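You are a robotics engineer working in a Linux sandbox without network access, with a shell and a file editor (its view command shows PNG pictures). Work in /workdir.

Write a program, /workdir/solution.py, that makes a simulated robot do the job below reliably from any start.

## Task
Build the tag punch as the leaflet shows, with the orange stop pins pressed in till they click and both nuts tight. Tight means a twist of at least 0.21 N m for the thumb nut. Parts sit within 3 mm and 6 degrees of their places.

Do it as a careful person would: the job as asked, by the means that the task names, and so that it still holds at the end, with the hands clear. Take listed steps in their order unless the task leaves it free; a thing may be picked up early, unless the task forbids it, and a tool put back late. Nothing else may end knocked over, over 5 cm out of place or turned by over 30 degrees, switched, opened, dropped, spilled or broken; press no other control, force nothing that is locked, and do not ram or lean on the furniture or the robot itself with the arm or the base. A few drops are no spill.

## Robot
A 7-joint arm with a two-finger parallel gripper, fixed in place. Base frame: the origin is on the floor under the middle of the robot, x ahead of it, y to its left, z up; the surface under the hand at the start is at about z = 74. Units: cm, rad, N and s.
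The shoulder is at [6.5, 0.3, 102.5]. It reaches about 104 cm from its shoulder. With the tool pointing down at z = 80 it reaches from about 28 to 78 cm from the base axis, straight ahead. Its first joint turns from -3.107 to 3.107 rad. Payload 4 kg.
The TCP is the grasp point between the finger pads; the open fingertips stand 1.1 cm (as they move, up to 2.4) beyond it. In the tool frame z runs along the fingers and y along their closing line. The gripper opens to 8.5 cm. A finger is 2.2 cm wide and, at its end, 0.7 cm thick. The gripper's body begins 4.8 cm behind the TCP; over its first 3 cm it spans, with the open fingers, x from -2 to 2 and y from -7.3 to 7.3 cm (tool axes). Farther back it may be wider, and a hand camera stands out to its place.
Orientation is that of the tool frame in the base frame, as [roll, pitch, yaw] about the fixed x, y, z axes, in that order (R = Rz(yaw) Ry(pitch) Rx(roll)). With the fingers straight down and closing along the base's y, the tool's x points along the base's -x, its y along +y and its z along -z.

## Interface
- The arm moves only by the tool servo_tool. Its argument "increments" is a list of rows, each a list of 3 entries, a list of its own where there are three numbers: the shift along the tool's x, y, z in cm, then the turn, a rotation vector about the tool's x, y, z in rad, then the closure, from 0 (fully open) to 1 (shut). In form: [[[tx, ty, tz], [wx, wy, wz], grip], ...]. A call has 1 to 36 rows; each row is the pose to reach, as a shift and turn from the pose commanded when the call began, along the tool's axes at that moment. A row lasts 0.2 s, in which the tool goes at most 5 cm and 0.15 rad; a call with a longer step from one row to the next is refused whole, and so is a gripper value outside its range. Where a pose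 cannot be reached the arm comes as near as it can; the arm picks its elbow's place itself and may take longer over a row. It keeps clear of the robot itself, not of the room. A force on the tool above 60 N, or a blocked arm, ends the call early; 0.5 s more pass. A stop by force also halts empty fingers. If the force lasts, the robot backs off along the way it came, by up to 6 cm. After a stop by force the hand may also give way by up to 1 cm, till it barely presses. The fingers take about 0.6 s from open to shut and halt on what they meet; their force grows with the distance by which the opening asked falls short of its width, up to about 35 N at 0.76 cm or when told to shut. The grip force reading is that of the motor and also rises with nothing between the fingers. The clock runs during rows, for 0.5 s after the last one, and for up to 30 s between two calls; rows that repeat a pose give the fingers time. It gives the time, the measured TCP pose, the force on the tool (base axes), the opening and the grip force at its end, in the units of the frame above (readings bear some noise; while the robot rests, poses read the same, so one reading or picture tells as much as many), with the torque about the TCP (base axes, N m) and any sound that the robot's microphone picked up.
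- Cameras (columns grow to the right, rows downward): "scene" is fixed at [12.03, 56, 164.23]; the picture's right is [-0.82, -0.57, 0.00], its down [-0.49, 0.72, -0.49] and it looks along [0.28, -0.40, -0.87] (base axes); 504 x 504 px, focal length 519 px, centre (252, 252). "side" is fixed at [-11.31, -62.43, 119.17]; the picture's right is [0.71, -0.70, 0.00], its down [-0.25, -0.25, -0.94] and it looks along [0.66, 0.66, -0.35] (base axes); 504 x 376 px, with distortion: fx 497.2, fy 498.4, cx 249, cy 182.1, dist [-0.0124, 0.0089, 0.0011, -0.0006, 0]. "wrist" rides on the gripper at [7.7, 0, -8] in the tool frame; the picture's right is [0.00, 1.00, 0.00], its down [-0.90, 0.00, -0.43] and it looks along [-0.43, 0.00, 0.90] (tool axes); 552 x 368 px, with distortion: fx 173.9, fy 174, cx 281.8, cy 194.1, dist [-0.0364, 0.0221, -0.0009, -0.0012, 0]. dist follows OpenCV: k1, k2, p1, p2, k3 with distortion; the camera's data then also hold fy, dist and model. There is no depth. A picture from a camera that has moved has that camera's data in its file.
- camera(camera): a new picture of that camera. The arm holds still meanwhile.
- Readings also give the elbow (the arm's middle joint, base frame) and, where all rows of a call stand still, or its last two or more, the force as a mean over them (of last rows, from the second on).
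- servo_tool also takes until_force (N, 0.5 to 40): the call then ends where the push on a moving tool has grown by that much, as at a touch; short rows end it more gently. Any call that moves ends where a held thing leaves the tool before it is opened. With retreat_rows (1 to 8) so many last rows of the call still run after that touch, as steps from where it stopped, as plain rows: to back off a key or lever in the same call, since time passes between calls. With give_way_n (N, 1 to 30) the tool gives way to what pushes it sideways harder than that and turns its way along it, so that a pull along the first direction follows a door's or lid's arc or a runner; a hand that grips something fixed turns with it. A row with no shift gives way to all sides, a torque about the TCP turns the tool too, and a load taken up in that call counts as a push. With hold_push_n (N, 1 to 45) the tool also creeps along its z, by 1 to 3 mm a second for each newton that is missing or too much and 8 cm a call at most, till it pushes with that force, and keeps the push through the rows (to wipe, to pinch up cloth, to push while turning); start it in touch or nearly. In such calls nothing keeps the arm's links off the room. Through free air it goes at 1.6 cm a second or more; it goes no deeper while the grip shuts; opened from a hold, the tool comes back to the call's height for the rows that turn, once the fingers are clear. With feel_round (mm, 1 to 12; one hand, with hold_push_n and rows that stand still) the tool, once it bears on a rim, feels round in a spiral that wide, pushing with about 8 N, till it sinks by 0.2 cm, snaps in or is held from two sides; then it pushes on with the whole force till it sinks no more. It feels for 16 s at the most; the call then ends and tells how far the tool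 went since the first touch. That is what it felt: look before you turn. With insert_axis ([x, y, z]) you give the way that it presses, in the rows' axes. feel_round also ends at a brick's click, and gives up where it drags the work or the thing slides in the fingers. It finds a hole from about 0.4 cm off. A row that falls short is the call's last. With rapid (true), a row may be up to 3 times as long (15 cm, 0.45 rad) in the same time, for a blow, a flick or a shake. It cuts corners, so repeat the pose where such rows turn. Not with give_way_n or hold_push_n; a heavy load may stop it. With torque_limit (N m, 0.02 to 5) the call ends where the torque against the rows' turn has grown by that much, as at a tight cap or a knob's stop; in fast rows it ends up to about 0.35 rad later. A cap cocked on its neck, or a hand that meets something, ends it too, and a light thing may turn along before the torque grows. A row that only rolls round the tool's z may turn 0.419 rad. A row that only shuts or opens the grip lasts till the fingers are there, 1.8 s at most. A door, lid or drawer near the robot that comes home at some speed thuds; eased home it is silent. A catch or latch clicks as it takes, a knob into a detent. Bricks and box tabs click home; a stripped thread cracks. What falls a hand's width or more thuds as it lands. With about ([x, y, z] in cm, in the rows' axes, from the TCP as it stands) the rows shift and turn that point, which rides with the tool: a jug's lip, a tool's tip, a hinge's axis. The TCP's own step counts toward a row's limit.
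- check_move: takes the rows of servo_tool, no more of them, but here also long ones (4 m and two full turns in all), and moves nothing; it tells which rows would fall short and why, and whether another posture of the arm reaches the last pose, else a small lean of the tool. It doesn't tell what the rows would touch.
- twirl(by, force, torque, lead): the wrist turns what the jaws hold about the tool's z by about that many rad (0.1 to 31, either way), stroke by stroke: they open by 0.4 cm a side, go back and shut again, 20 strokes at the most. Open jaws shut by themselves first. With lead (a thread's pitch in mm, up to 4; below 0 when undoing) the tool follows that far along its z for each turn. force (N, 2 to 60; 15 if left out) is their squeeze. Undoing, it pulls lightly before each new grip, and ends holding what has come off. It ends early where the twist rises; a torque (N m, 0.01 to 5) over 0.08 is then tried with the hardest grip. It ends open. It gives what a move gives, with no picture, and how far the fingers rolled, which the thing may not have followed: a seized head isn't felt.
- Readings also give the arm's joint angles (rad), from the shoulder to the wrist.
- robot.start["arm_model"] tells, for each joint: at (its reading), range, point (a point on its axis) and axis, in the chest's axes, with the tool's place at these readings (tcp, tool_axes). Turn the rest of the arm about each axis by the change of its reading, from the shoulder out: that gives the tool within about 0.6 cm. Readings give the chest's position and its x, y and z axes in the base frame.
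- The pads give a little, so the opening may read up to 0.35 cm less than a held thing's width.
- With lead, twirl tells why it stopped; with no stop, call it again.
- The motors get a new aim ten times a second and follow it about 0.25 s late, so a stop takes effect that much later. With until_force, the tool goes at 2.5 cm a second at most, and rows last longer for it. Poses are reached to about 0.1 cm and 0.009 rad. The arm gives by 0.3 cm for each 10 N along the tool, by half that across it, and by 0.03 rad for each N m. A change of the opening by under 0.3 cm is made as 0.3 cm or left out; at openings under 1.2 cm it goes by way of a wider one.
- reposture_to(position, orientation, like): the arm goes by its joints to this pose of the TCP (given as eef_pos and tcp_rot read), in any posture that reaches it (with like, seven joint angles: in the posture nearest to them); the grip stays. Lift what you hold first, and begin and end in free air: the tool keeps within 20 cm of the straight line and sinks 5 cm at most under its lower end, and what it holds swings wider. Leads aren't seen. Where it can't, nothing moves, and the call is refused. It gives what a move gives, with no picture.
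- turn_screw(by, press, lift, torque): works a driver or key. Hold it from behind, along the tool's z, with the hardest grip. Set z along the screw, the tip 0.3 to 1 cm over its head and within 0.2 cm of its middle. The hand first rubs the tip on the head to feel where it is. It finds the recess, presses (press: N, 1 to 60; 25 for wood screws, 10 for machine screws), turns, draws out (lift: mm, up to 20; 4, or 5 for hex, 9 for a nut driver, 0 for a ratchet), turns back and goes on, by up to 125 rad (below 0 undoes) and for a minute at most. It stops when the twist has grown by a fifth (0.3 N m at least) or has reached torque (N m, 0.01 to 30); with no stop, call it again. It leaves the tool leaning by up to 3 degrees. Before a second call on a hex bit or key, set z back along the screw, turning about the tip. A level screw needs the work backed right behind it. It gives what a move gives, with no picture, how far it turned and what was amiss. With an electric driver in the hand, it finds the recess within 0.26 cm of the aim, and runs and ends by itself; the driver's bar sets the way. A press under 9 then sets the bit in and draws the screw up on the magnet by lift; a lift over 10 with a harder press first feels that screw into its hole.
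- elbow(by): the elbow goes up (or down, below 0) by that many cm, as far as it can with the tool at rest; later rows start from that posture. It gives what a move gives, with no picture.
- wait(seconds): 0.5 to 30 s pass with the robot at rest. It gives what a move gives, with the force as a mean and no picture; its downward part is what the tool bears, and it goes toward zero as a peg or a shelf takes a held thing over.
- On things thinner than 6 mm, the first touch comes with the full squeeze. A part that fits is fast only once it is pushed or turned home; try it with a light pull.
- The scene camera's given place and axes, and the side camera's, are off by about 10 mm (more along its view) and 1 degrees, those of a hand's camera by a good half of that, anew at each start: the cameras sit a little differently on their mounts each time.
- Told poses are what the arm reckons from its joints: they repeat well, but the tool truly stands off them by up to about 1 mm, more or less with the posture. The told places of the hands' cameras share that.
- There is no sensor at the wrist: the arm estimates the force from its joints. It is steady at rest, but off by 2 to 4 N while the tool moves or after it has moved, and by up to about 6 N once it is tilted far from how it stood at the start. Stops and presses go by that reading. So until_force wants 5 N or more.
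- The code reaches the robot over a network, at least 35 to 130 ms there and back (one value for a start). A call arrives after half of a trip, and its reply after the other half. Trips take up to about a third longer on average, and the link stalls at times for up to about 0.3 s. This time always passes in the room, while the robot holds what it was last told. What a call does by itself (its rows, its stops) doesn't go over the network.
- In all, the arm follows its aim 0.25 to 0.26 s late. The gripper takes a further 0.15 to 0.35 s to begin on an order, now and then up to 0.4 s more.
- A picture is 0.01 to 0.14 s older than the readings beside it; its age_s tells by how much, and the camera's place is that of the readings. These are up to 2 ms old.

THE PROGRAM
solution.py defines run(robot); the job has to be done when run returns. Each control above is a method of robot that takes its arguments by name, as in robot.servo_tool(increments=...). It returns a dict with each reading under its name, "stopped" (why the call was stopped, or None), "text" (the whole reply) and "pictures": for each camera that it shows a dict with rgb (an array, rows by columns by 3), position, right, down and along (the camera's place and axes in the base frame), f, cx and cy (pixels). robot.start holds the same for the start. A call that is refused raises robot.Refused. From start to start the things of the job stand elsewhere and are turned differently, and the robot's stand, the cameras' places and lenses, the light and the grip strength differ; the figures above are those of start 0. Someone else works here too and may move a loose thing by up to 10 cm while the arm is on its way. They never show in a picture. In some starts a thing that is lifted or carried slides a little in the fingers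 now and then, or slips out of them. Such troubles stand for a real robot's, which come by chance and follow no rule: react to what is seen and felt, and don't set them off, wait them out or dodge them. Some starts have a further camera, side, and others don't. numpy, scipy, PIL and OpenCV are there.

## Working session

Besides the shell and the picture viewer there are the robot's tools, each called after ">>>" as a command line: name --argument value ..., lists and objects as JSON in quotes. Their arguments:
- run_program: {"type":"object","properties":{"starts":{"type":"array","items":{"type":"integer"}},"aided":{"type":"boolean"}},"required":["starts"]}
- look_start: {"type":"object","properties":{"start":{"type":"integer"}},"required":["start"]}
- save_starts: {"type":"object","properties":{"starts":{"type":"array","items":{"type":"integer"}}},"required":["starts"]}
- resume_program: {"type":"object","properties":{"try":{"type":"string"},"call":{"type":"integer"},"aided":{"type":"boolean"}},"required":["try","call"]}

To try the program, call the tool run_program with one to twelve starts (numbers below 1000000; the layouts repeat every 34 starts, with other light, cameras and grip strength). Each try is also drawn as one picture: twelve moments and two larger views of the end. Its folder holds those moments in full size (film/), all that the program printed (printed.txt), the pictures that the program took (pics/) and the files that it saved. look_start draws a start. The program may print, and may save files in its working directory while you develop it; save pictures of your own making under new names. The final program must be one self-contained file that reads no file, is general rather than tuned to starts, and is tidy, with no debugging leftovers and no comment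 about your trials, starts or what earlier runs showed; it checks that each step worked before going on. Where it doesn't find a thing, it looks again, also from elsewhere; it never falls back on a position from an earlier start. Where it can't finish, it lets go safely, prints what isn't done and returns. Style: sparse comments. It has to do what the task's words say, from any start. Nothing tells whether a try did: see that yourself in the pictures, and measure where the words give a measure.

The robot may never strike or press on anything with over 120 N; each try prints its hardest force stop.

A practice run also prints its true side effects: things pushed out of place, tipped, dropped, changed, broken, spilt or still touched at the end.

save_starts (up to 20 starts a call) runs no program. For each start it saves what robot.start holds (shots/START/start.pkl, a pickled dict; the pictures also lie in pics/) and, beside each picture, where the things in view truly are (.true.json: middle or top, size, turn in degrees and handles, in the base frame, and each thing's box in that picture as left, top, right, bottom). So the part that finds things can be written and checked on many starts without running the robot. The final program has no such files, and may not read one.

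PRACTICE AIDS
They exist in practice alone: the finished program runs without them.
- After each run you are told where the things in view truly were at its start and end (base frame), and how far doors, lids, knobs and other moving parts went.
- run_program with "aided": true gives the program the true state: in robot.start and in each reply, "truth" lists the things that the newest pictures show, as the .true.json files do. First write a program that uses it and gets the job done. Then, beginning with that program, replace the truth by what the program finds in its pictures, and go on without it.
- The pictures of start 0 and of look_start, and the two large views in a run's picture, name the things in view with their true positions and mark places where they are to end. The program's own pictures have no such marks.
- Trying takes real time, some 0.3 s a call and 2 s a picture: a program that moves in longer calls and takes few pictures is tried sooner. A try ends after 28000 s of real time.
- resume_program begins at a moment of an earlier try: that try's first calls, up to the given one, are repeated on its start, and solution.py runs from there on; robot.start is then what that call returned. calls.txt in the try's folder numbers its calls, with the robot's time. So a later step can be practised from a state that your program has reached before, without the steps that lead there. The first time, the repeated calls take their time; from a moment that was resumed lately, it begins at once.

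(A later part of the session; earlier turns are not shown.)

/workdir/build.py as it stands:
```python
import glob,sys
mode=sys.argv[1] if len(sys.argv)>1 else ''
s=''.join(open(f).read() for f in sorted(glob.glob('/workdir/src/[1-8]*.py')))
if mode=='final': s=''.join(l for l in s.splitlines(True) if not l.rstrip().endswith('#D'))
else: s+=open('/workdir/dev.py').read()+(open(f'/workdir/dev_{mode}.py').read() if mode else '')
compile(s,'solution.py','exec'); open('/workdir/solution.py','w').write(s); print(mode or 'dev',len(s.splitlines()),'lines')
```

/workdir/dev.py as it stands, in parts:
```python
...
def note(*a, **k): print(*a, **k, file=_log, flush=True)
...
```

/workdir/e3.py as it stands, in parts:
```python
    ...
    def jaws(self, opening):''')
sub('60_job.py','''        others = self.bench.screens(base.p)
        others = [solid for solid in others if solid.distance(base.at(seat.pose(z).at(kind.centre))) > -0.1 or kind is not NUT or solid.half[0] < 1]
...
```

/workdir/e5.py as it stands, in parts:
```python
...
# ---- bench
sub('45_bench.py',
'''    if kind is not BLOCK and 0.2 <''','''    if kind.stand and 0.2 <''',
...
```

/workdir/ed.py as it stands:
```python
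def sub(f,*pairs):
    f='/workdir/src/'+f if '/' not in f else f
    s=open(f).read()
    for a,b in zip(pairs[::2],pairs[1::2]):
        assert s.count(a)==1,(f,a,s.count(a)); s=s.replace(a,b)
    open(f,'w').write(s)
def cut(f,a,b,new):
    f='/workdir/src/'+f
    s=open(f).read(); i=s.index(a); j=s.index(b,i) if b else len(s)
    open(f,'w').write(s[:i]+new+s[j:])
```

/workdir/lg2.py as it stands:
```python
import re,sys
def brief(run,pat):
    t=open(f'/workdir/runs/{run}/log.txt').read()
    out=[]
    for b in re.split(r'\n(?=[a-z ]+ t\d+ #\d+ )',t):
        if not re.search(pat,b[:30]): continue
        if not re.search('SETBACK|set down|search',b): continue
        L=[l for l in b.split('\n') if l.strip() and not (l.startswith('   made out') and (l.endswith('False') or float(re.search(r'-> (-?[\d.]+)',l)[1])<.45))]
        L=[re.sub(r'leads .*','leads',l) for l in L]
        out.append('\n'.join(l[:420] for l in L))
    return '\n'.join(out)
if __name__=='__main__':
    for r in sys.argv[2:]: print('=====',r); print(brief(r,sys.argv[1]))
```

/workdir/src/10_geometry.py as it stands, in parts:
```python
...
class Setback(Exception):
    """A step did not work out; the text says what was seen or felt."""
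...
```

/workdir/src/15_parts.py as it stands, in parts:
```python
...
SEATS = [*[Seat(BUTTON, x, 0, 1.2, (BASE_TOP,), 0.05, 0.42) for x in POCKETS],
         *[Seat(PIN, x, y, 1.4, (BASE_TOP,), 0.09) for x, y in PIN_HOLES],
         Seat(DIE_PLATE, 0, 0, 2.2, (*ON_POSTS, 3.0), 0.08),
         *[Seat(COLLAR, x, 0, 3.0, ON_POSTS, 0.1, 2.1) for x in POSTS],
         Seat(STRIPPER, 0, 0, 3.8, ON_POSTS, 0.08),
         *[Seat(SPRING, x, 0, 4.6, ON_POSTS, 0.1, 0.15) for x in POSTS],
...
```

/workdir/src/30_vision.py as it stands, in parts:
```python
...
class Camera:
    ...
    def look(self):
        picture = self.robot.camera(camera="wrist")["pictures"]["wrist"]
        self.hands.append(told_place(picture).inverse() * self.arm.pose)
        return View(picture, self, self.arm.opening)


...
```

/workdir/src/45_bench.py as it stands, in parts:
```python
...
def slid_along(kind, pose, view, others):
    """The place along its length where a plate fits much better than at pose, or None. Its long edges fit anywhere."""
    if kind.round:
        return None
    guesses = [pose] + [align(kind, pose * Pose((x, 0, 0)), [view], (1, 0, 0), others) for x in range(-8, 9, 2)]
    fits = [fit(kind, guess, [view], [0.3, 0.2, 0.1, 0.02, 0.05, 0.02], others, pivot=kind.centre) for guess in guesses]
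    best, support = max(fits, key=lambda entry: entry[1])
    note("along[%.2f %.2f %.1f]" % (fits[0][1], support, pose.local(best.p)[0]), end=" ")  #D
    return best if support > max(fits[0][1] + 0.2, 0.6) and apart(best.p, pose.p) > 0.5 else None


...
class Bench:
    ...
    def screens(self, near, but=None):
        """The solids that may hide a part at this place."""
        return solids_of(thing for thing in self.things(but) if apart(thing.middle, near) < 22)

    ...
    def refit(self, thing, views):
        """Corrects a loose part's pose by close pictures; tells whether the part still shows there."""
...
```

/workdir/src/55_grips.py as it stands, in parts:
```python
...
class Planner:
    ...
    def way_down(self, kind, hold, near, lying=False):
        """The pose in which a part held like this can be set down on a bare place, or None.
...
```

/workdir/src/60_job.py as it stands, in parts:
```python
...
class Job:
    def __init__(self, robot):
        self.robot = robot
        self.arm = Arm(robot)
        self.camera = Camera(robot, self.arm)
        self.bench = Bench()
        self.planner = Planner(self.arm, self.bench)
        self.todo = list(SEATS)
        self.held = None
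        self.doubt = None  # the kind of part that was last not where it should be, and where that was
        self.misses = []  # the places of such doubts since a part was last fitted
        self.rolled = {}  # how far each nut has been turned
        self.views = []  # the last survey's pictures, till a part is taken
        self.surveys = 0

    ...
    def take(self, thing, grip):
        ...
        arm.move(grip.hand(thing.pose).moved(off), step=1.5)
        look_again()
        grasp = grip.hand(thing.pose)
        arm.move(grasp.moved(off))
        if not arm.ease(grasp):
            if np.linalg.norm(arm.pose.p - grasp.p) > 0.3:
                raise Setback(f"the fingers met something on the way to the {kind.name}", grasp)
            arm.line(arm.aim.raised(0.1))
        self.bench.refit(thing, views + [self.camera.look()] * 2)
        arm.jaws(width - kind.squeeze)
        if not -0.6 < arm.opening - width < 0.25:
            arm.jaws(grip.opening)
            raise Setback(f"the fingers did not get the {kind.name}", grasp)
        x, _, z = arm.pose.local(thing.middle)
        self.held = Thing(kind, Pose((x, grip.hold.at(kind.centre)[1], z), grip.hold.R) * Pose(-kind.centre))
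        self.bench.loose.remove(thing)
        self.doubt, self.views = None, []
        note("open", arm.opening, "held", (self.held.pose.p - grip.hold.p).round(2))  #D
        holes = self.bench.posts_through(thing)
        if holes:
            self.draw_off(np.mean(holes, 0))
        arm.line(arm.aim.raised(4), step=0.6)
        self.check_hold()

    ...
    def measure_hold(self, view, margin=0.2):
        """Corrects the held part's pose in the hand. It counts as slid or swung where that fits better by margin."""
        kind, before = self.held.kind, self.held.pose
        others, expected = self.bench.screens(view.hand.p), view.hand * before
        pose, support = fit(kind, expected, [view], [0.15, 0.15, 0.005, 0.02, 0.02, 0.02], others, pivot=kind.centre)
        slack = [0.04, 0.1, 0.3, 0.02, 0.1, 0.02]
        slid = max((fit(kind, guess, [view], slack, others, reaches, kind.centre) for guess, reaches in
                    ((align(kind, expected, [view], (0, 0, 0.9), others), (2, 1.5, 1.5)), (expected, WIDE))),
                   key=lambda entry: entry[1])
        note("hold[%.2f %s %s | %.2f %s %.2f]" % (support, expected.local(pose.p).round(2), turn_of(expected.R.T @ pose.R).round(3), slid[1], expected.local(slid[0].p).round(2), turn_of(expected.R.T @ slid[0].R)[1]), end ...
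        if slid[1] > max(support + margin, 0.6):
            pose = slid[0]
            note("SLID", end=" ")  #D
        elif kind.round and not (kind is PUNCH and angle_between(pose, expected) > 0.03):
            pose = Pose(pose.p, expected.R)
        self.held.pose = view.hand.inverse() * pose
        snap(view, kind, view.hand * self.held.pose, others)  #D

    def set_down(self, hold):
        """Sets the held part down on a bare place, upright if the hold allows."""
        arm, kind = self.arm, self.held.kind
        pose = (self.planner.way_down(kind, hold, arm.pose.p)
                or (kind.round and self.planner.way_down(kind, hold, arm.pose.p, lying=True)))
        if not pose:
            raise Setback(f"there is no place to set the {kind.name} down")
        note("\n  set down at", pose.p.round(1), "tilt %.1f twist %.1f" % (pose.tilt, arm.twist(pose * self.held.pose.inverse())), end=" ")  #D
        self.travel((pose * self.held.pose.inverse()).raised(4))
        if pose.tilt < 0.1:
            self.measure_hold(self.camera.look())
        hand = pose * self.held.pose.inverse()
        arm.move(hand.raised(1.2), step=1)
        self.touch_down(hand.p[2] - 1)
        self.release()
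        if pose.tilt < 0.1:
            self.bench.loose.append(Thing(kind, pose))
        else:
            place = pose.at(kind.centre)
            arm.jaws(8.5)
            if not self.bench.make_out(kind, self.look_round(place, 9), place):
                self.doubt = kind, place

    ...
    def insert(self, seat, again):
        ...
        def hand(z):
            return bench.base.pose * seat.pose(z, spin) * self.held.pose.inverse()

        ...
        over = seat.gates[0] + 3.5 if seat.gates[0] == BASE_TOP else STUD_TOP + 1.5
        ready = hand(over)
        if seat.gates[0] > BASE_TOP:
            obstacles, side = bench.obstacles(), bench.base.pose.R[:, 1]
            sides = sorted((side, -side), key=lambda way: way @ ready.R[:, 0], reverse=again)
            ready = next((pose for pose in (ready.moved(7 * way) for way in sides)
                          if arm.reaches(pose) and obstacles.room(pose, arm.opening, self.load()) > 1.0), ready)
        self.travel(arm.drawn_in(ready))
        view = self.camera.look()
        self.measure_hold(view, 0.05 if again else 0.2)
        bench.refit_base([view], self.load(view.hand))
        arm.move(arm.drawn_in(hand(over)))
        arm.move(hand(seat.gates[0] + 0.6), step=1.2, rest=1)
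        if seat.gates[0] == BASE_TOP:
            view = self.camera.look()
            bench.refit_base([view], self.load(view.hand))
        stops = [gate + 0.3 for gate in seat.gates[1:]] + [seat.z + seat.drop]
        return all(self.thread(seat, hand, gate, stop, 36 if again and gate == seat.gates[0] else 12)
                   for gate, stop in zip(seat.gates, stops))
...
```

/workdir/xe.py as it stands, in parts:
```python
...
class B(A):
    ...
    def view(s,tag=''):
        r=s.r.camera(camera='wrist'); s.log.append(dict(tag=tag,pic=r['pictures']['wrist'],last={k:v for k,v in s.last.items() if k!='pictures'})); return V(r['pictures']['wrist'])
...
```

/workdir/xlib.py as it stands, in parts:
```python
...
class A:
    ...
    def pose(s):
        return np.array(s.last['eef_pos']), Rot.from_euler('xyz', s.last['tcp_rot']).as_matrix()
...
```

```bash
cd /workdir && python3 - <<'E'
from ed import *
sub('45_bench.py','max(fits[0][1] + 0.2, 0.6) and','max(fits[0][1] + 0.1, 0.5) and')
sub('60_job.py','''        self.bench.refit(thing, views + [self.camera.look()] * 2)
''','''        views += [self.camera.look()] * 2
        if slid_along(kind, thing.pose, views[-1], self.bench.screens(thing.middle, thing)):
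            raise Setback(f"the {kind.name} is not where it was seen")
        self.bench.refit(thing, views)
''',
'''        self.doubt, self.views = None, []
''','''        self.doubt, self.views, self.taken_at = None, [], arm.pose
''',
'''        self.held = None
        self.doubt = None  #''','''        self.held = None
        self.taken_at = None  # the hand's pose when it took that part
        self.doubt = None  #''',
'''        kind, before = self.held.kind, self.held.pose
        others, expected = self.bench.screens(view.hand.p), view.hand * before
''','''        kind, others, expected = self.held.kind, self.bench.screens(view.hand.p), view.hand * self.held.pose
        expected = slid_along(kind, expected, view, others) or expected
''',
'''        """Sets the held part down on a bare place, upright if the hold allows."""''','''        """Sets the held part down on a bare place, upright if the hold allows, or else back where it was."""''',
'''                or (kind.round and self.planner.way_down(kind, hold, arm.pose.p, lying=True)))
        if not pose:
            raise Setback(f"there is no place to set the {kind.name} down")
''','''                or (kind.round and self.planner.way_down(kind, hold, arm.pose.p, lying=True))
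                or self.taken_at * self.held.pose)
''',
'''        view = self.camera.look()
        self.measure_hold(view, 0.05 if again else 0.2)
''','''        view, planned = self.camera.look(), self.held.pose
        self.measure_hold(view, 0.05 if again else 0.2)
        if np.linalg.norm(self.held.pose.p - planned.p) > 1.2:
            return False
''')
E
sed -n '/def set_down/,/def touch_down/p' src/60_job.py; cat dev_drops.py; cat dev_quick.py
```

```text
    def set_down(self, hold):
        """Sets the held part down on a bare place, upright if the hold allows, or else back where it was."""
        arm, kind = self.arm, self.held.kind
        pose = (self.planner.way_down(kind, hold, arm.pose.p)
                or (kind.round and self.planner.way_down(kind, hold, arm.pose.p, lying=True))
                or self.taken_at * self.held.pose)
        note("\n  set down at", pose.p.round(1), "tilt %.1f twist %.1f" % (pose.tilt, arm.twist(pose * self.held.pose.inverse())), end=" ")  #D
        self.travel((pose * self.held.pose.inverse()).raised(4))
        if pose.tilt < 0.1:
            self.measure_hold(self.camera.look())
        hand = pose * self.held.pose.inverse()
        arm.move(hand.raised(1.2), step=1)
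        self.touch_down(hand.p[2] - 1)
        self.release()
        if pose.tilt < 0.1:
            self.bench.loose.append(Thing(kind, pose))
        else:
            place = pose.at(kind.centre)
            arm.jaws(8.5)
            if not self.bench.make_out(kind, self.look_round(place, 9), place):
                self.doubt = kind, place

    def touch_down(self, floor):

Job.tighten = lambda s: None
_normal = _run
def _run(robot):
    rng = np.random.default_rng(int(abs(np.sum(robot.start["pictures"]["scene"]["position"])) * 1000) + SEED)
    odds = ODDS
    chosen = {seat for seat in SEATS if rng.random() < odds.get(seat.kind, .2)}
    line, thread, lower = Arm.line, Job.thread, Job.touch_down
    def armed(arm, goal, step=2.5, *a, **k):
        job = _J[0]
        if job.held and step == .6 and job.todo[0] in chosen:
            chosen.discard(job.todo[0]); _drop[0] = int(rng.integers(2, 8) if rng.random() < .3 else rng.integers(8, 26)); note('INJECT', _drop[0], end=' ')
        return line(arm, goal, step, *a, **k)
    def disarmed(f):
        def g(*a, **k): _drop[0] = None; return f(*a, **k)
        return g
    Arm.line, Job.thread, Job.touch_down, Job.recover = armed, disarmed(thread), disarmed(lower), disarmed(Job.recover)
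    import builtins; said = []; globals()['print'] = lambda *a, **k: builtins.print(*a, **k) if k else said.append(a[0])
    _normal(robot); builtins.print(len(said) - 1, 'setbacks;', said[-1][:60])
SEED, ODDS = 2, {BUTTON: 0, PIN: .25, COLLAR: 0, SPRING: .15, PUNCH: .7, WASHER: .5, NUT: 0, **{k: 0 for k in (DIE_PLATE, STRIPPER, PUNCH_PLATE, HEAD_PLATE)}}

Job.tighten = lambda s: None
```

```bash
cd /workdir && cat > dev_fail.py <<'E'

Job.tighten = lambda s: None
_normal = _run
def _run(robot):
    rng = np.random.default_rng(int(abs(np.sum(robot.start["pictures"]["scene"]["position"])) * 1000) + 1)
    fails = {seat: int(rng.choice([0, 1, 2], p=[.75, .17, .08] if seat.kind.round else [.3, .2, .5])) for seat in SEATS}
    thread, way_down = Job.thread, Planner.way_down
    def failing(job, seat, *a):
        if fails[seat]:
            fails[seat] -= 1; note('INJECT fail', end=' '); return False
        return thread(job, seat, *a)
    def nowhere(pl, kind, *a, **k):
        if _J[0].held and not kind.round and rng.random() < .5: note('INJECT nowhere', end=' '); return None
        return way_down(pl, kind, *a, **k)
    Job.thread, Planner.way_down = failing, nowhere
    _normal(robot)
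E
python3 build.py fail
```

```text
fail 1988 lines
```

>>> run_program --starts '[92,93,94,95,96,97]'

```text
start 92: the program ran to its end; ended at 2233 s after 1395 calls; force stops 0; side effects: none; picture: runs/036_start92/film.png
truly, at the start (base frame, cm): punch base middle [34.4, 47.7, 80.1], turned -38.0 degrees; die plate middle [12.9, 63.1, 75.6], turned 41.0 degrees; stripper plate middle [52.4, 20.1, 75.6], turned 61.0 degrees; punch plate middle [7.9, 69.0, 75.6], turned 41.0 degrees; head plate middle [61.7, 12.1, 75.6], turned 78.0 degrees; die button middle [24.0, 60.0, 74.9], turned 3.0 degrees; hole punch middle [35.6, 57.9, 76.4], turned -121.0 degrees; die button middle [35.9, 32.2, 74.9], turned 36.0 degrees; hole punch middle [47.0, 52.0, 76.4], turned -110.0 degrees; die button middle [20.0, 55.0, 74.9], turned 26.0 degrees; hole punch middle [68.1, 29.9, 76.4], turned 99.0 degrees; spacer collar middle [3.5, 54.2, 74.4], turned -106.0 degrees; rubber spring middle [16.6, 40.2, 75.2], turned 62.0 degrees; washer middle [28.1, 72.0, 75.3], turned -56.0 degrees; spacer collar middle [29.9, 38.1, 74.4], turned -167.0 degrees; rubber spring middle [25.0, 42.4, 75.2], turned -118.0 degrees
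truly, at the end (base frame, cm): punch base middle [34.5, 47.7, 80.1], turned -38.0 degrees; die plate middle [34.1, 47.2, 76.6], turned 142.0 degrees; stripper plate middle [34.1, 47.2, 78.2], turned 142.0 degrees; punch plate middle [34.1, 47.2, 81.4], turned 142.0 degrees; head plate middle [34.1, 47.2, 83.4], turned 142.0 degrees; die button middle [30.8, 49.8, 76.1], turned -99.0 degrees; hole punch middle [37.4, 44.6, 80.4], turned -69.0 degrees; die button middle [37.4, 44.6, 76.1], turned 131.0 degrees; hole punch middle [30.8, 49.8, 80.4], turned -45.0 degrees; die button middle [34.1, 47.2, 76.1], turned 3.0 degrees; hole punch middle [34.2, 47.2, 80.4], turned -131.0 degrees; spacer collar middle [40.2, 42.4, 77.4], turned -141.0 degrees; rubber spring middle [40.2, 42.4, 79.8], turned 38.0 degrees; washer middle [40.3, 42.4, 84.2], turned -53.0 degrees; spacer collar middle [27.9, 52.0, 77.4], turned -171.0 degrees; rubber spring middle [27.9, 52.0, 79.8], turned -112.0 degrees
Setback: the die button did not go in.
Setback: the arm stopped on its way.
Setback: the stop pin did not go in.
Setback: the die plate did not go in.
Setback: the punch plate did not go in.
Setback: the punch plate slipped out of the fingers.
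Setback: the hole punch did not go in.
Setback: the hole punch is not where it was seen.
Setback: the hole punch is not where it was seen.
Setback: the hole punch is not where it was seen.
Setback: the head plate did not go in.
Setback: the head plate slipped out of the fingers.
Setback: the washer did not go in.
The tag punch is built.

start 93: the program ran to its end; ended at 1160 s after 735 calls; force stops 0; side effects: none; picture: runs/036_start93/film.png
truly, at the start (base frame, cm): punch base middle [38.2, 39.8, 80.1], turned -42.0 degrees; die plate middle [17.9, 58.4, 75.6], turned 48.0 degrees; stripper plate middle [59.6, 16.7, 75.6], turned 42.0 degrees; punch plate middle [12.1, 63.5, 75.6], turned 48.0 degrees; head plate middle [62.4, 1.7, 74.6], turned 31.0 degrees; die button middle [48.8, 47.1, 74.9], turned 40.0 degrees; hole punch middle [42.5, 12.8, 76.4], turned -95.0 degrees; die button middle [51.0, 30.2, 74.9], turned 155.0 degrees; hole punch middle [32.7, 34.4, 76.4], turned -25.0 degrees; die button middle [37.0, 29.4, 74.9], turned -156.0 degrees; hole punch middle [75.8, 21.6, 76.4], turned -127.0 degrees; spacer collar middle [24.8, 28.3, 74.4], turned 146.0 degrees; rubber spring middle [31.7, 55.7, 75.2], turned -8.0 degrees; washer middle [34.0, 64.9, 75.3], turned -40.0 degrees; spacer collar middle [21.0, 38.9, 74.4], turned -108.0 degrees; rubber spring middle [55.2, 39.8, 75.2], turned -143.0 degrees
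truly, at the end (base frame, cm): punch base middle [38.2, 39.9, 80.1], turned -42.0 degrees; die plate middle [37.9, 39.4, 76.6], turned 138.0 degrees; stripper plate middle [37.9, 39.4, 78.2], turned 138.0 degrees; punch plate middle [37.9, 39.4, 81.4], turned 138.0 degrees; head plate middle [37.8, 39.4, 83.4], turned 138.0 degrees; die button middle [37.8, 39.4, 76.1], turned 65.0 degrees; hole punch middle [37.9, 39.4, 80.4], turned -61.0 degrees; die button middle [41.0, 36.6, 76.1], turned -113.0 degrees; hole punch middle [34.8, 42.2, 80.4], turned 23.0 degrees; die button middle [34.7, 42.2, 76.1], turned 120.0 degrees; hole punch middle [41.0, 36.7, 80.4], turned -139.0 degrees; spacer collar middle [43.7, 34.2, 77.4], turned 131.0 degrees; rubber spring middle [43.6, 34.2, 79.8], turned -26.0 degrees; washer middle [43.6, 34.2, 84.2], turned -38.0 degrees; spacer collar middle [32.0, 44.6, 77.4], turned -137.0 degrees; rubber spring middle [32.1, 44.6, 79.8], turned -140.0 degrees
Setback: the die button slipped out of the fingers.
Setback: the die plate did not go in.
Setback: the head plate did not go in.
The tag punch is built.

start 94: the program ran to its end; ended at 1321 s after 859 calls; force stops 0; side effects: none; picture: runs/036_start94/film.png
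truly, at the start (base frame, cm): punch base middle [32.0, 51.4, 80.1], turned 39.0 degrees; die plate middle [13.4, 65.4, 75.6], turned 52.0 degrees; stripper plate middle [55.1, 24.0, 75.6], turned 46.0 degrees; punch plate middle [7.2, 70.1, 75.6], turned 52.0 degrees; head plate middle [64.4, 7.6, 74.6], turned -138.0 degrees; die button middle [6.0, 49.9, 74.9], turned 4.0 degrees; hole punch middle [44.0, 50.9, 76.4], turned -117.0 degrees; die button middle [35.1, 31.6, 74.9], turned 131.0 degrees; hole punch middle [35.8, 20.9, 76.4], turned -144.0 degrees; die button middle [22.4, 30.3, 74.9], turned 78.0 degrees; hole punch middle [67.5, 26.5, 76.4], turned -26.0 degrees; spacer collar middle [38.4, 41.4, 74.4], turned -167.0 degrees; rubber spring middle [33.5, 76.7, 75.2], turned 141.0 degrees; washer middle [25.7, 66.7, 75.3], turned -39.0 degrees; spacer collar middle [24.2, 55.8, 74.4], turned -42.0 degrees; rubber spring middle [15.1, 44.0, 75.2], turned -147.0 degrees
truly, at the end (base frame, cm): punch base middle [32.0, 51.4, 80.1], turned 39.0 degrees; die plate middle [32.4, 51.0, 76.6], turned 39.0 degrees; stripper plate middle [32.4, 51.0, 78.2], turned 39.0 degrees; punch plate middle [32.5, 51.0, 81.4], turned 39.0 degrees; head plate middle [32.4, 51.0, 83.4], turned -141.0 degrees; die button middle [35.6, 53.6, 76.1], turned 122.0 degrees; hole punch middle [29.3, 48.3, 80.4], turned -108.0 degrees; die button middle [29.2, 48.3, 76.1], turned 65.0 degrees; hole punch middle [32.5, 51.0, 80.4], turned -43.0 degrees; die button middle [32.4, 50.9, 76.1], turned 115.0 degrees; hole punch middle [35.7, 53.7, 80.4], turned 28.0 degrees; spacer collar middle [38.5, 55.9, 77.4], turned -91.0 degrees; rubber spring middle [38.5, 55.9, 79.8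], turned -99.0 degrees; washer middle [38.4, 55.9, 84.2], turned -35.0 degrees; spacer collar middle [26.4, 46.0, 77.4], turned 17.0 degrees; rubber spring middle [26.4, 46.0, 79.8], turned -93.0 degrees
Setback: the die button did not go in.
Setback: the die button did not go in.
Setback: the punch plate did not go in.
Setback: the punch plate slipped out of the fingers.
Setback: the head plate did not go in.
Setback: the fingers did not get the washer.
The tag punch is built.

start 95: the program ran to its end; ended at 1195 s after 799 calls; force stops 0; side effects: none; picture: runs/036_start95/film.png
truly, at the start (base frame, cm): punch base middle [37.5, 42.2, 80.1], turned -48.0 degrees; die plate middle [11.0, 55.7, 75.6], turned 33.0 degrees; stripper plate middle [61.6, 16.0, 75.6], turned 41.0 degrees; punch plate middle [6.8, 62.2, 75.6], turned 33.0 degrees; head plate middle [63.2, 5.0, 75.8], turned 47.0 degrees; die button middle [37.6, 30.5, 74.9], turned -150.0 degrees; hole punch middle [53.3, 47.4, 76.4], turned -62.0 degrees; die button middle [24.0, 39.3, 74.9], turned 135.0 degrees; hole punch middle [41.6, 14.4, 76.4], turned -113.0 degrees; die button middle [32.3, 26.3, 74.9], turned -33.0 degrees; hole punch middle [43.8, 46.7, 76.4], turned -83.0 degrees; spacer collar middle [20.4, 45.4, 74.4], turned 107.0 degrees; rubber spring middle [22.7, 53.9, 75.2], turned 67.0 degrees; washer middle [31.5, 63.4, 75.3], turned -29.0 degrees; spacer collar middle [58.1, 44.5, 74.4], turned -47.0 degrees; rubber spring middle [49.6, 51.1, 75.2], turned 159.0 degrees
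truly, at the end (base frame, cm): punch base middle [37.5, 42.2, 80.1], turned -48.0 degrees; die plate middle [37.0, 41.8, 76.6], turned 133.0 degrees; stripper plate middle [37.1, 41.8, 78.2], turned 132.0 degrees; punch plate middle [37.0, 41.8, 81.4], turned 132.0 degrees; head plate middle [37.1, 41.8, 83.4], turned 132.0 degrees; die button middle [34.2, 44.9, 76.1], turned 158.0 degrees; hole punch middle [37.1, 41.8, 80.4], turned -64.0 degrees; die button middle [37.0, 41.8, 76.1], turned 143.0 degrees; hole punch middle [39.9, 38.7, 80.4], turned -41.0 degrees; die button middle [39.8, 38.7, 76.1], turned 39.0 degrees; hole punch middle [34.3, 44.9, 80.4], turned -40.0 degrees; spacer collar middle [31.8, 47.5, 77.4], turned 75.0 degrees; rubber spring middle [42.2, 36.0, 79.8], turned 33.0 degrees; washer middle [42.3, 36.0, 84.2], turned -47.0 degrees; spacer collar middle [42.2, 36.0, 77.4], turned -13.0 degrees; rubber spring middle [31.8, 47.5, 79.8], turned 112.0 degrees
Setback: the stop pin did not go in.
Setback: the die plate did not go in.
Setback: the stripper plate did not go in.
Setback: the head plate did not go in.
The tag punch is built.

start 96: the program ran to its end; ended at 2681 s after 1630 calls; force stops 0; side effects: none; picture: runs/036_start96/film.png
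truly, at the start (base frame, cm): punch base middle [39.7, 32.3, 80.1], turned -138.0 degrees; die plate middle [16.7, 50.9, 75.6], turned 36.0 degrees; stripper plate middle [61.5, 14.8, 75.6], turned 37.0 degrees; punch plate middle [12.1, 57.2, 75.6], turned 36.0 degrees; head plate middle [59.2, -0.2, 75.4], turned 66.0 degrees; die button middle [36.4, 16.1, 74.9], turned 99.0 degrees; hole punch middle [58.2, 39.2, 76.4], turned -133.0 degrees; die button middle [29.7, 45.1, 74.9], turned 111.0 degrees; hole punch middle [47.7, 28.2, 76.4], turned 88.0 degrees; die button middle [29.7, 14.3, 74.9], turned -10.0 degrees; hole punch middle [49.0, 48.4, 76.4], turned 128.0 degrees; spacer collar middle [28.9, 22.2, 74.4], turned 70.0 degrees; rubber spring middle [35.4, 64.9, 75.2], turned -56.0 degrees; washer middle [35.0, 52.9, 75.3], turned -49.0 degrees; spacer collar middle [30.3, 58.9, 74.4], turned -63.0 degrees; rubber spring middle [20.5, 36.8, 75.2], turned -136.0 degrees
truly, at the end (base frame, cm): punch base middle [39.7, 32.3, 80.1], turned -138.0 degrees; die plate middle [39.3, 32.7, 76.6], turned 42.0 degrees; stripper plate middle [39.3, 32.7, 78.2], turned 43.0 degrees; punch plate middle [39.3, 32.7, 81.4], turned 42.0 degrees; head plate middle [59.2, -0.2, 75.4], turned 66.0 degrees; die button middle [39.3, 32.7, 76.1], turned -178.0 degrees; hole punch middle [39.2, 32.7, 82.3], turned -48.0 degrees; die button middle [42.4, 35.5, 76.1], turned 112.0 degrees; hole punch middle [38.1, 34.1, 78.9], turned 49.0 degrees; die button middle [36.2, 29.9, 76.1], turned 22.0 degrees; hole punch middle [42.3, 35.5, 80.4], turned 170.0 degrees; spacer collar middle [45.0, 38.0, 77.4], turned 155.0 degrees; rubber spring middle [33.5, 27.5, 79.8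], turned 4.0 degrees; washer middle [35.0, 52.9, 75.3], turned -49.0 degrees; rubber spring middle [45.0, 38.0, 79.8], turned -93.0 degrees; washer middle [39.0, 48.4, 75.3], turned -49.0 degrees
Setback: the die plate did not go in.
Setback: the stripper plate did not go in.
Setback: the stripper plate slipped out of the fingers.
Setback: the rubber spring slipped out of the fingers.
Setback: the rubber spring did not go in.
Setback: the hole punch slipped out of the fingers.
Setback: the hole punch did not go in.
Setback: the hole punch is not where it was seen.
Setback: the hole punch did not go in.
Setback: the hole punch did not go in.
Setback: the hole punch did not go in.
Setback: the hole punch did not go in.
Setback: the hole punch did not go in.
Setback: the hole punch did not go in.
Setback: the hole punch did not go in.
Not done: hole punch, hole punch, head plate, washer, washer, thumb nut, thumb nut, tightening the nuts

start 97: the program ran to its end; ended at 1738 s after 1089 calls; force stops 0; side effects: none; picture: runs/036_start97/film.png
truly, at the start (base frame, cm): punch base middle [47.4, 3.3, 80.1], turned -88.0 degrees; die plate middle [49.6, 34.4, 75.6], turned 2.0 degrees; stripper plate middle [44.0, -27.5, 75.6], turned 0.0 degrees; punch plate middle [49.4, 42.2, 75.6], turned 2.0 degrees; head plate middle [50.0, -45.8, 74.6], turned -3.0 degrees; die button middle [45.4, -12.1, 74.9], turned 129.0 degrees; hole punch middle [56.2, -7.6, 76.4], turned -141.0 degrees; die button middle [28.9, -0.4, 74.9], turned -133.0 degrees; hole punch middle [28.1, -18.8, 76.4], turned -128.0 degrees; die button middle [28.5, -4.4, 74.9], turned -112.0 degrees; hole punch middle [51.6, -12.7, 76.4], turned -5.0 degrees; spacer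 collar middle [33.9, 20.1, 74.4], turned -25.0 degrees; rubber spring middle [40.1, 17.4, 75.2], turned -144.0 degrees; washer middle [55.6, 26.1, 75.3], turned -120.0 degrees; spacer collar middle [57.3, -11.6, 74.4], turned -10.0 degrees; rubber spring middle [46.1, 18.5, 75.2], turned 106.0 degrees
truly, at the end (base frame, cm): punch base middle [47.4, 3.4, 80.1], turned -88.0 degrees; die plate middle [46.9, 3.4, 76.6], turned 92.0 degrees; stripper plate middle [46.9, 3.4, 78.2], turned 92.0 degrees; punch plate middle [46.9, 3.4, 81.4], turned 92.0 degrees; head plate middle [46.9, 3.4, 83.4], turned 92.0 degrees; die button middle [46.6, 7.5, 76.1], turned 74.0 degrees; hole punch middle [46.6, 7.6, 80.4], turned -78.0 degrees; die button middle [46.8, 3.3, 76.1], turned -122.0 degrees; hole punch middle [46.9, 3.4, 80.4], turned -80.0 degrees; die button middle [47.0, -0.9, 76.1], turned -37.0 degrees; hole punch middle [47.0, -0.8, 80.4], turned -74.0 degrees; spacer collar middle [47.1, -4.4, 77.4], turned -49.0 degrees; rubber spring middle [47.2, -4.4, 79.8], turned -163.0 degrees; washer middle [47.1, -4.5, 84.2], turned -88.0 degrees; spacer collar middle [46.5, 11.1, 77.4], turned 14.0 degrees; rubber spring middle [46.5, 11.1, 79.8], turned 69.0 degrees
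Setback: the die button is not where it was seen.
Setback: the stop pin did not go in.
Setback: the stripper plate did not go in.
Setback: the rubber spring did not go in.
Setback: the hole punch did not go in.
Setback: the hole punch is not where it was seen.
Setback: the hole punch is not where it was seen.
Setback: the head plate did not go in.
The tag punch is built.
```

```bash
cd /workdir && python3 lg2.py 'hole punch' 036_start96 | cut -c1-700 | head -70
```

```text
===== 036_start96
hole punch t1053 #653 at [58.1 39.1 74. ] lean 0.0/0.0 along 0.0 gap 0.70 twist -0.1 [0.98 [ 0.    0.02 -0.  ]] [0.91 [-0.02 -0.04  0.  ]] [0.80 [-0.03 -0.02  0.  ]] open 1.29 held [-0.02  0.   -0.02]
  spin 4.45 twist 1.3 {#664 heard: thud stopped in row 9: the held thing left the tool; the commanded pose is now the measured one} 
  SETBACK #665 the hole punch slipped out of the fingers ['mean force: [-1.0, -0.53, 1.01]']
hole punch t1121 #696 leads
  search at [55.5 36.9 94. ] #697
   made out 0.65 [52.7 38.6 74.6] -> 0.52 [52.71 38.61 74.63] [-0.99 -0.03  0.1 ] True
  search at [43.1 35.6 75.8] #705
  search at [36.1 29.4 75.2] #713
  search at [84.7 38.8 79. ] #721
  search at [23.6 17.9 76.8] #729
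  search at [16.3 23.8 74.6] #737
  search at [ 81.1 -10.1  75.8] #745
  search at [15.7 79.9 79. ] #754
at [57.  38.7 74.2] lean 0.1/-1.4 along -0.4 gap 0.70 twist -0.7 [0.50 [-0.01 -0.01  0.  ]] [0.56 [-0.03  0.02  0.  ]] [0.55 [-0.02  0.01  0.  ]] open 1.29 held [0.04 0.   0.03]
  set down at [24.1 38.1 74.2] tilt 1.5 twist -2.5 down 0.02 F[-1. -1.  9.]
   made out 0.71 [22.8 42.1 74.6] -> 0.56 [23.01 42.08 74.62] [-0.24  0.97  0.1 ] True
unwind [0.522, 0.967, -1.131, 1.709, 0.965, 1.133, 1.431]
at [24.  37.9 74.2] lean 0.4/1.1 along 0.3 gap 0.70 twist 0.6 [0.50 [-0.    0.01  0.  ]] [0.49 [-0.03 -0.01 -0.  ]] [0.44 [-0.05 -0.01 -0.  ]] open 1.29 held [0.01 0.   0.02]
  set down at [23.2 45.5 74. ] tilt 0.0 twist 1.9 hold[0.90 [-0.  -0.1  0. ] [-0.016 -0.014  0.   ] | 0.95 [ 0.07 -0.1  -0.2 ] -0.01] down -0.06 F[-2. -1.  5.]
at [23.2 45.5 74. ] lean 0.0/0.0 along 0.0 gap 0.70 twist 0.1 [0.96 [-0.11 -0.11 -0.  ]] [0.88 [ 0.03 -0.02 -0.  ]] [0.85 [-0.02 -0.01  0.  ]] open 1.29 held [-0.02  0.    0.03]
  spin 4.45 twist 1.3 hold[0.71 [-0.1   0.08  0.  ] [ 0.014  0.023 -0.   ] | 0.79 [-0.27  0.07 -0.01] 0.06] base[0.87 [ 0.03 -0.01] 0.001] (0.5 -0.3 0.2 F7)(0.2 0.1 0.2 F8)(-0.7 0.1 0.1 F7)(0.6 -1.3 -0.1 F7)(0.6 0.6 0.1 F7)(-1.2 -0.6 -3.1 F2)->5.85 F[-0.  1.  2.] 
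  AGAIN   spin 4.45 twist 1.3 hold[0.69 [ 0.18 -0.11  0.  ] [-0.007 -0.029  0.   ] | 0.71 [ 0.16 -0.11 -0.08] -0.04] base[0.83 [-0.    0.03] 0.000] (0.4 -0.4 -0.1 F7)(0.8 -0.8 0.1 F6)(-0.4 -0.3 -0.0 F6)(0.5 -1.0 -0.3 F7)(0.4 0.8 0.1 F7)(-0.8 -0.9 -0.0 F8)(1.1 -0.4 -0.1 F9)(-0.7 0.5 -0.0 F8)(0.0 -1.7 -0.3 F8)(1.3 0.8 -0.2 F7)(-1.5 -0.6 -0.0 F7)(1.1 -0.9 -0.1 F8)(0.4 1.7 -0.1 F7)(-1.0 -1.3 -0.2 F7)(1.8 0.1 -0.3 F7)(-1.
  SETBACK #918 the hole punch did not go in ["stopped in row 2: the force on the tool changed by as much as was asked; the commanded pose now lies on the row's line, as far along as the tool got"]
hole punch t1564 #961 leads
  search at [37.4 28.7 75.8] #962
  search at [25.6 46.1 74.6] #970
   made out 0.73 [25.4 45.9 74.6] -> 0.62 [25.7  45.89 74.62] [0.58 0.81 0.1 ] True
   made out 0.47 [25.8 45.9 75.8] -> 0.45 [25.48 45.89 75.26] [0.58 0.8  0.14] True
at [23.  42.4 74.6] lean 0.6/0.8 along 0.5 gap 0.70 twist -0.2 [0.42 [ 0.01  0.   -0.01]] [0.38 [-0.   -0.   -0.01]] 
  SETBACK #983 the hole punch is not where it was seen []
hole punch t1663 #1013 leads
  search at [25.5 45.9 75.3] #1014
   made out 0.72 [25.5 46.  74.6] -> 0.59 [25.79 46.06 74.62] [0.57 0.82 0.1 ] True
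  search at [45.  35.9 77.8] #1022
  search at [45. 61. 79.] #1030
  search at [19.8 20.8 75.2] #1038
  search at [25.5 15.3 75.8] #1046
  search at [16.3 75.6 79. ] #1054
  search at [51.8 69.2 79. ] #1062
  search at [18.4 79.9 74.6] #1070
at [23.3 42.5 74.2] lean 0.4/1.1 along 0.3 gap 0.70 twist -0.2 [0.57 [-0.01  0.   -0.  ]] [0.55 [-0.01  0.   -0.  ]] [0.53 [ 0.  0. -0.]] open 1.29 held [ 0.02  0.   -0.01]
  set down at [29.6 61.5 74. ] tilt 0.0 twist 1.1 hold[0.80 [-0.06 -0.03  0.  ] [-0.002 -0.016  0.   ] | 0.95 [ 0.07 -0.03 -0.39] -0.01] down 0.06 F[-2. -2.  8.]
unwind [0.304, 1.405, -0.998, 1.274, -0.168, 0.763, 1.798]
at [29.6 61.5 74. ] lean 0.0/0.0 along 0.0 gap 0.70 twist 0.1 [0.83 [-0.09 -0.02 -0.  ]] [0.86 [ 0. -0. -0.]] [0.80 [-0.01 -0.01 -0.  ]] open 1.29 held [-0.02  0.   -0.  ]
  spin 4.45 twist 1.3 hold[0.69 [-0.02 -0.07  0.  ] [-0.019  0.015  0.   ] | 0.84 [-0.37 -0.06 -0.04] 0.09] base[0.84 [-0. -0.] -0.001] (-0.2 -0.2 -3.6 F2)->5.88 F[1. 2. 2.] 
  AGAIN   spin 4.45 twist 1.3 hold[0.71 [0.02 0.05 0.  ] [0.002 0.011 0.   ] | 0.71 [-0.03  0.05 -0.09] 0.01] base[0.83 [0.01 0.02] -0.000] (-0.3 0.6 0.0 F6)(0.7 0.2 -3.6 F0)->5.84 F[-1.  2.  2.] 
  SETBACK #1134 the hole punch did not go in ["stopped in row 2: the force on the tool changed by as much as was asked; the commanded pose now lies on the row's line, as far along as the tool got"]
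hole punch t1954 #1177 at [48.8  3.8 74. ] lean 0.0/0.0 along 0.0 gap 0.70 twist -0.1 [0.83 [-0.04 -0.06 -0.  ]] [0.88 [-0.02  0.02 -0.  ]] [0.85 [-0.01 -0.   -0.  ]] open 1.29 held [0.   0.   0.02]
  spin 4.45 twist 1.3 hold[0.77 [-0.08  0.1   0.  ] [ 0.027  0.024 -0.   ] | 0.84 [-0.28  0.09 -0.02] 0.07] base[0.83 [0.01 0.  ] -0.001] (0.4 0.0 -0.2 F6)(0.6 -0.2 -0.1 F7)(-1.0 0.2 -3.3 F1)->5.82 F[ 0. -1.  2.] 
  AGAIN   spin 4.45 twist 1.3 hold[0.88 [-0.02  0.01  0.  ] [-0.011  0.    -0.   ] | 0.88 [-0.    0.01  0.04] 0.00] base[0.91 [0.03 0.01] -0.000] (-0.1 -0.2 -3.1 F2)->5.82 F[-0. -1.  2.] 
  SETBACK #1211 the hole punch did not go in ["stopped in row 2: the force on the tool changed by as much as was asked; the commanded pose now lies on the row's line, as far along as the tool got"]
hole punch t2081 #1255 at [23.1 42.4 74. ] lean 0.0/0.0 along 0.0 gap 0.70 twist 0.1 [0.96 [-0.05 -0.   -0.  ]] [0.94 [ 0.04 -0.01  0.  ]] [0.83 [ 0.01 -0.03  0.  ]] open 1.29 held [-0.06  0.   -0.02]
  spin 4.45 twist 1.3 hold[0.80 [-0.06  0.04 -0.  ] [0.004 0.003 0.   ] | 0.74 [-0.37  0.04  0.02] 0.08] base[0.87 [0.   0.01] 0.001] (-0.3 0.0 -3.3 F0)->5.86 F[-1.  1.  1.] 
  AGAIN   spin 4.45 twist 1.3 hold[0.69 [ 0.11 -0.06  0.  ] [-0.014  0.002  0.   ] | 0.80 [ 0.04 -0.06 -0.17] -0.01] SLID base[0.83 [0.   0.01] -0.000] (0.7 -0.9 -3.2 F1)->5.75 F[-0. -0.  2.] 
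  SETBACK #1283 the hole punch did not go in ["stopped in row 2: the force on the tool changed by as much as was asked; the commanded pose now lies on the row's line, as far along as the tool got"]
hole punch t2198 #1326 at [23.3 42.4 74. ] lean 0.0/0.0 along 0.0 gap 0.70 twist 0.1 [0.85 [ 0.06 -0.03 -0.  ]] [0.87 [-0.04 -0.01 -0.  ]] [0.86 [ 0.   -0.01  0.  ]] open 1.29 held [-0.04  0.   -0.  ]
  spin 4.45 twist 1.3 hold[0.82 [-0.   -0.05  0.  ] [-0.008 -0.012 -0.   ] | 0.76 [ 0.04 -0.05  0.05] -0.01] base[0.84 [-0.01 -0.03] 0.000] (0.3 -0.2 -0.2 F7)(0.3 -0.2 -0.1 F7)(-0.6 -0.1 -3.3 F0)->5.82 F[0. 2. 4.] 
  AGAIN   spin 4.45 twist 1.3 hold[0.82 [-0.04  0.05  0.  ] [-0.013 -0.008  0.   ] | 0.80 [0.01 0.05 0.09] -0.00] base[0.83 [0.02 0.07] -0.001] (-0.0 0.1 -3.3 F0)->5.83 F[-0.  0.  3.] 
  SETBACK #1360 the hole punch did not go in ["stopped in row 2: the force on the tool changed by as much as was asked; the commanded pose now lies on the row's line, as far along as the tool got"]
hole punch t2327 #1403 at [48.9  3.9 74. ] lean 0.0/0.0 along 0.0 gap 0.70 twist -0.1 [0.94 [-0.04 -0.1  -0.  ]] [0.89 [-0.05  0.02  0.  ]] [0.85 [0.   0.01 0.  ]] open 1.29 held [-0.02  0.   -0.05]
  spin 4.45 twist 1.3 hold[0.84 [-0.01  0.09  0.  ] [ 0.014 -0.003 -0.   ] | 0.89 [0.01 0.1  0.04] -0.01] base[0.84 [ 0.01 -0.01] -0.001] (0.4 0.2 -0.0 F8)(0.2 0.1 -0.1 F8)(-1.0 -0.2 -3.5 F2)->5.86 F[1. 0. 1.] 
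  AGAIN   spin 4.45 twist 1.3 hold[0.73 [ 0.14 -0.07  0.  ] [-0.014 -0.036  0.   ] | 0.71 [ 0.17 -0.08  0.02] -0.04] base[0.80 [0.01 0.02] 0.000] (-0.2 -0.7 -0.1 F6)(-0.0 0.4 0.0 F6)(-0.8 0.2 -0.2 F5)(0.1 -0.6 -0.1 F6)(0.2 0.6 0.0 F6)(-1.0 -1.1 -0.1 F5)(1.5 -0.6 -2.3 F1)->5.85 F[0. 0. 2.] 
  SETBACK #1455 the hole punch did not go in ["stopped in row 2: the force on the tool changed by as much as was asked; the commanded pose now lies on the row's line, as far along as the tool got"]
hole punch t2476 #1499 at [23.2 42.4 74. ] lean 0.0/0.0 along 0.0 gap 0.70 twist 0.1 [0.96 [-0.01 -0.01 -0.  ]] [0.94 [ 0.03 -0.01 -0.  ]] [0.82 [-0.01 -0.02  0.  ]] open 1.29 held [-0.04  0.    0.04]
  spin 4.45 twist 1.3 hold[0.78 [-0.01  0.04 -0.  ] [-0.001  0.005 -0.   ] | 0.71 [-0.03  0.04 -0.02] 0.00] base[0.82 [ 0.01 -0.01] 0.001] (0.2 0.4 0.0 F6)(0.9 0.3 -0.1 F7)(-0.8 0.2 -3.0 F2)->5.87 F[-0.  0.  2.] 
  AGAIN   spin 4.45 twist 1.3 hold[0.80 [ 0.12 -0.01  0.  ] [ 0.    -0.031  0.   ] | 0.78 [ 0.14 -0.02  0.01] -0.04] base[0.82 [-0.01  0.02] -0.000] (-0.1 -0.1 1.3 F9)(0.3 -0.3 1.4 F9)(-0.5 0.1 1.4 F9)(0.7 -1.2 1.2 F9)(0.9 0.8 1.4 F8)(-0.9 -1.1 1.4 F8)(1.3 -0.3 -3.3 F1)->5.98 F[-2.  1.  3.] 
  SETBACK #1551 the hole punch did not go in ["stopped in row 3: the force on the tool changed by as much as was asked; the commanded pose now lies on the row's line, as far along as the tool got"]
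hole punch t2623 #1594 at [49.  4. 74.] lean 0.0/0.0 along 0.0 gap 0.70 twist -0.1 [0.92 [-0.05 -0.04 -0.  ]] [0.93 [-0.03 -0.02 -0.  ]] [0.91 [ 0.   -0.02 -0.  ]] open 1.29 held [-0.04  0.    0.04]
  spin 4.45 twist 1.3 hold[0.76 [-0.01 -0.02 -0.  ] [ 0.002 -0.001 -0.   ] | 0.79 [-0.33 -0.01  0.01] 0.08] base[0.84 [-0.01 -0.01] 0.000] (-0.9 -0.3 -3.0 F0)->5.89 F[ 0. -1.  2.] 
```

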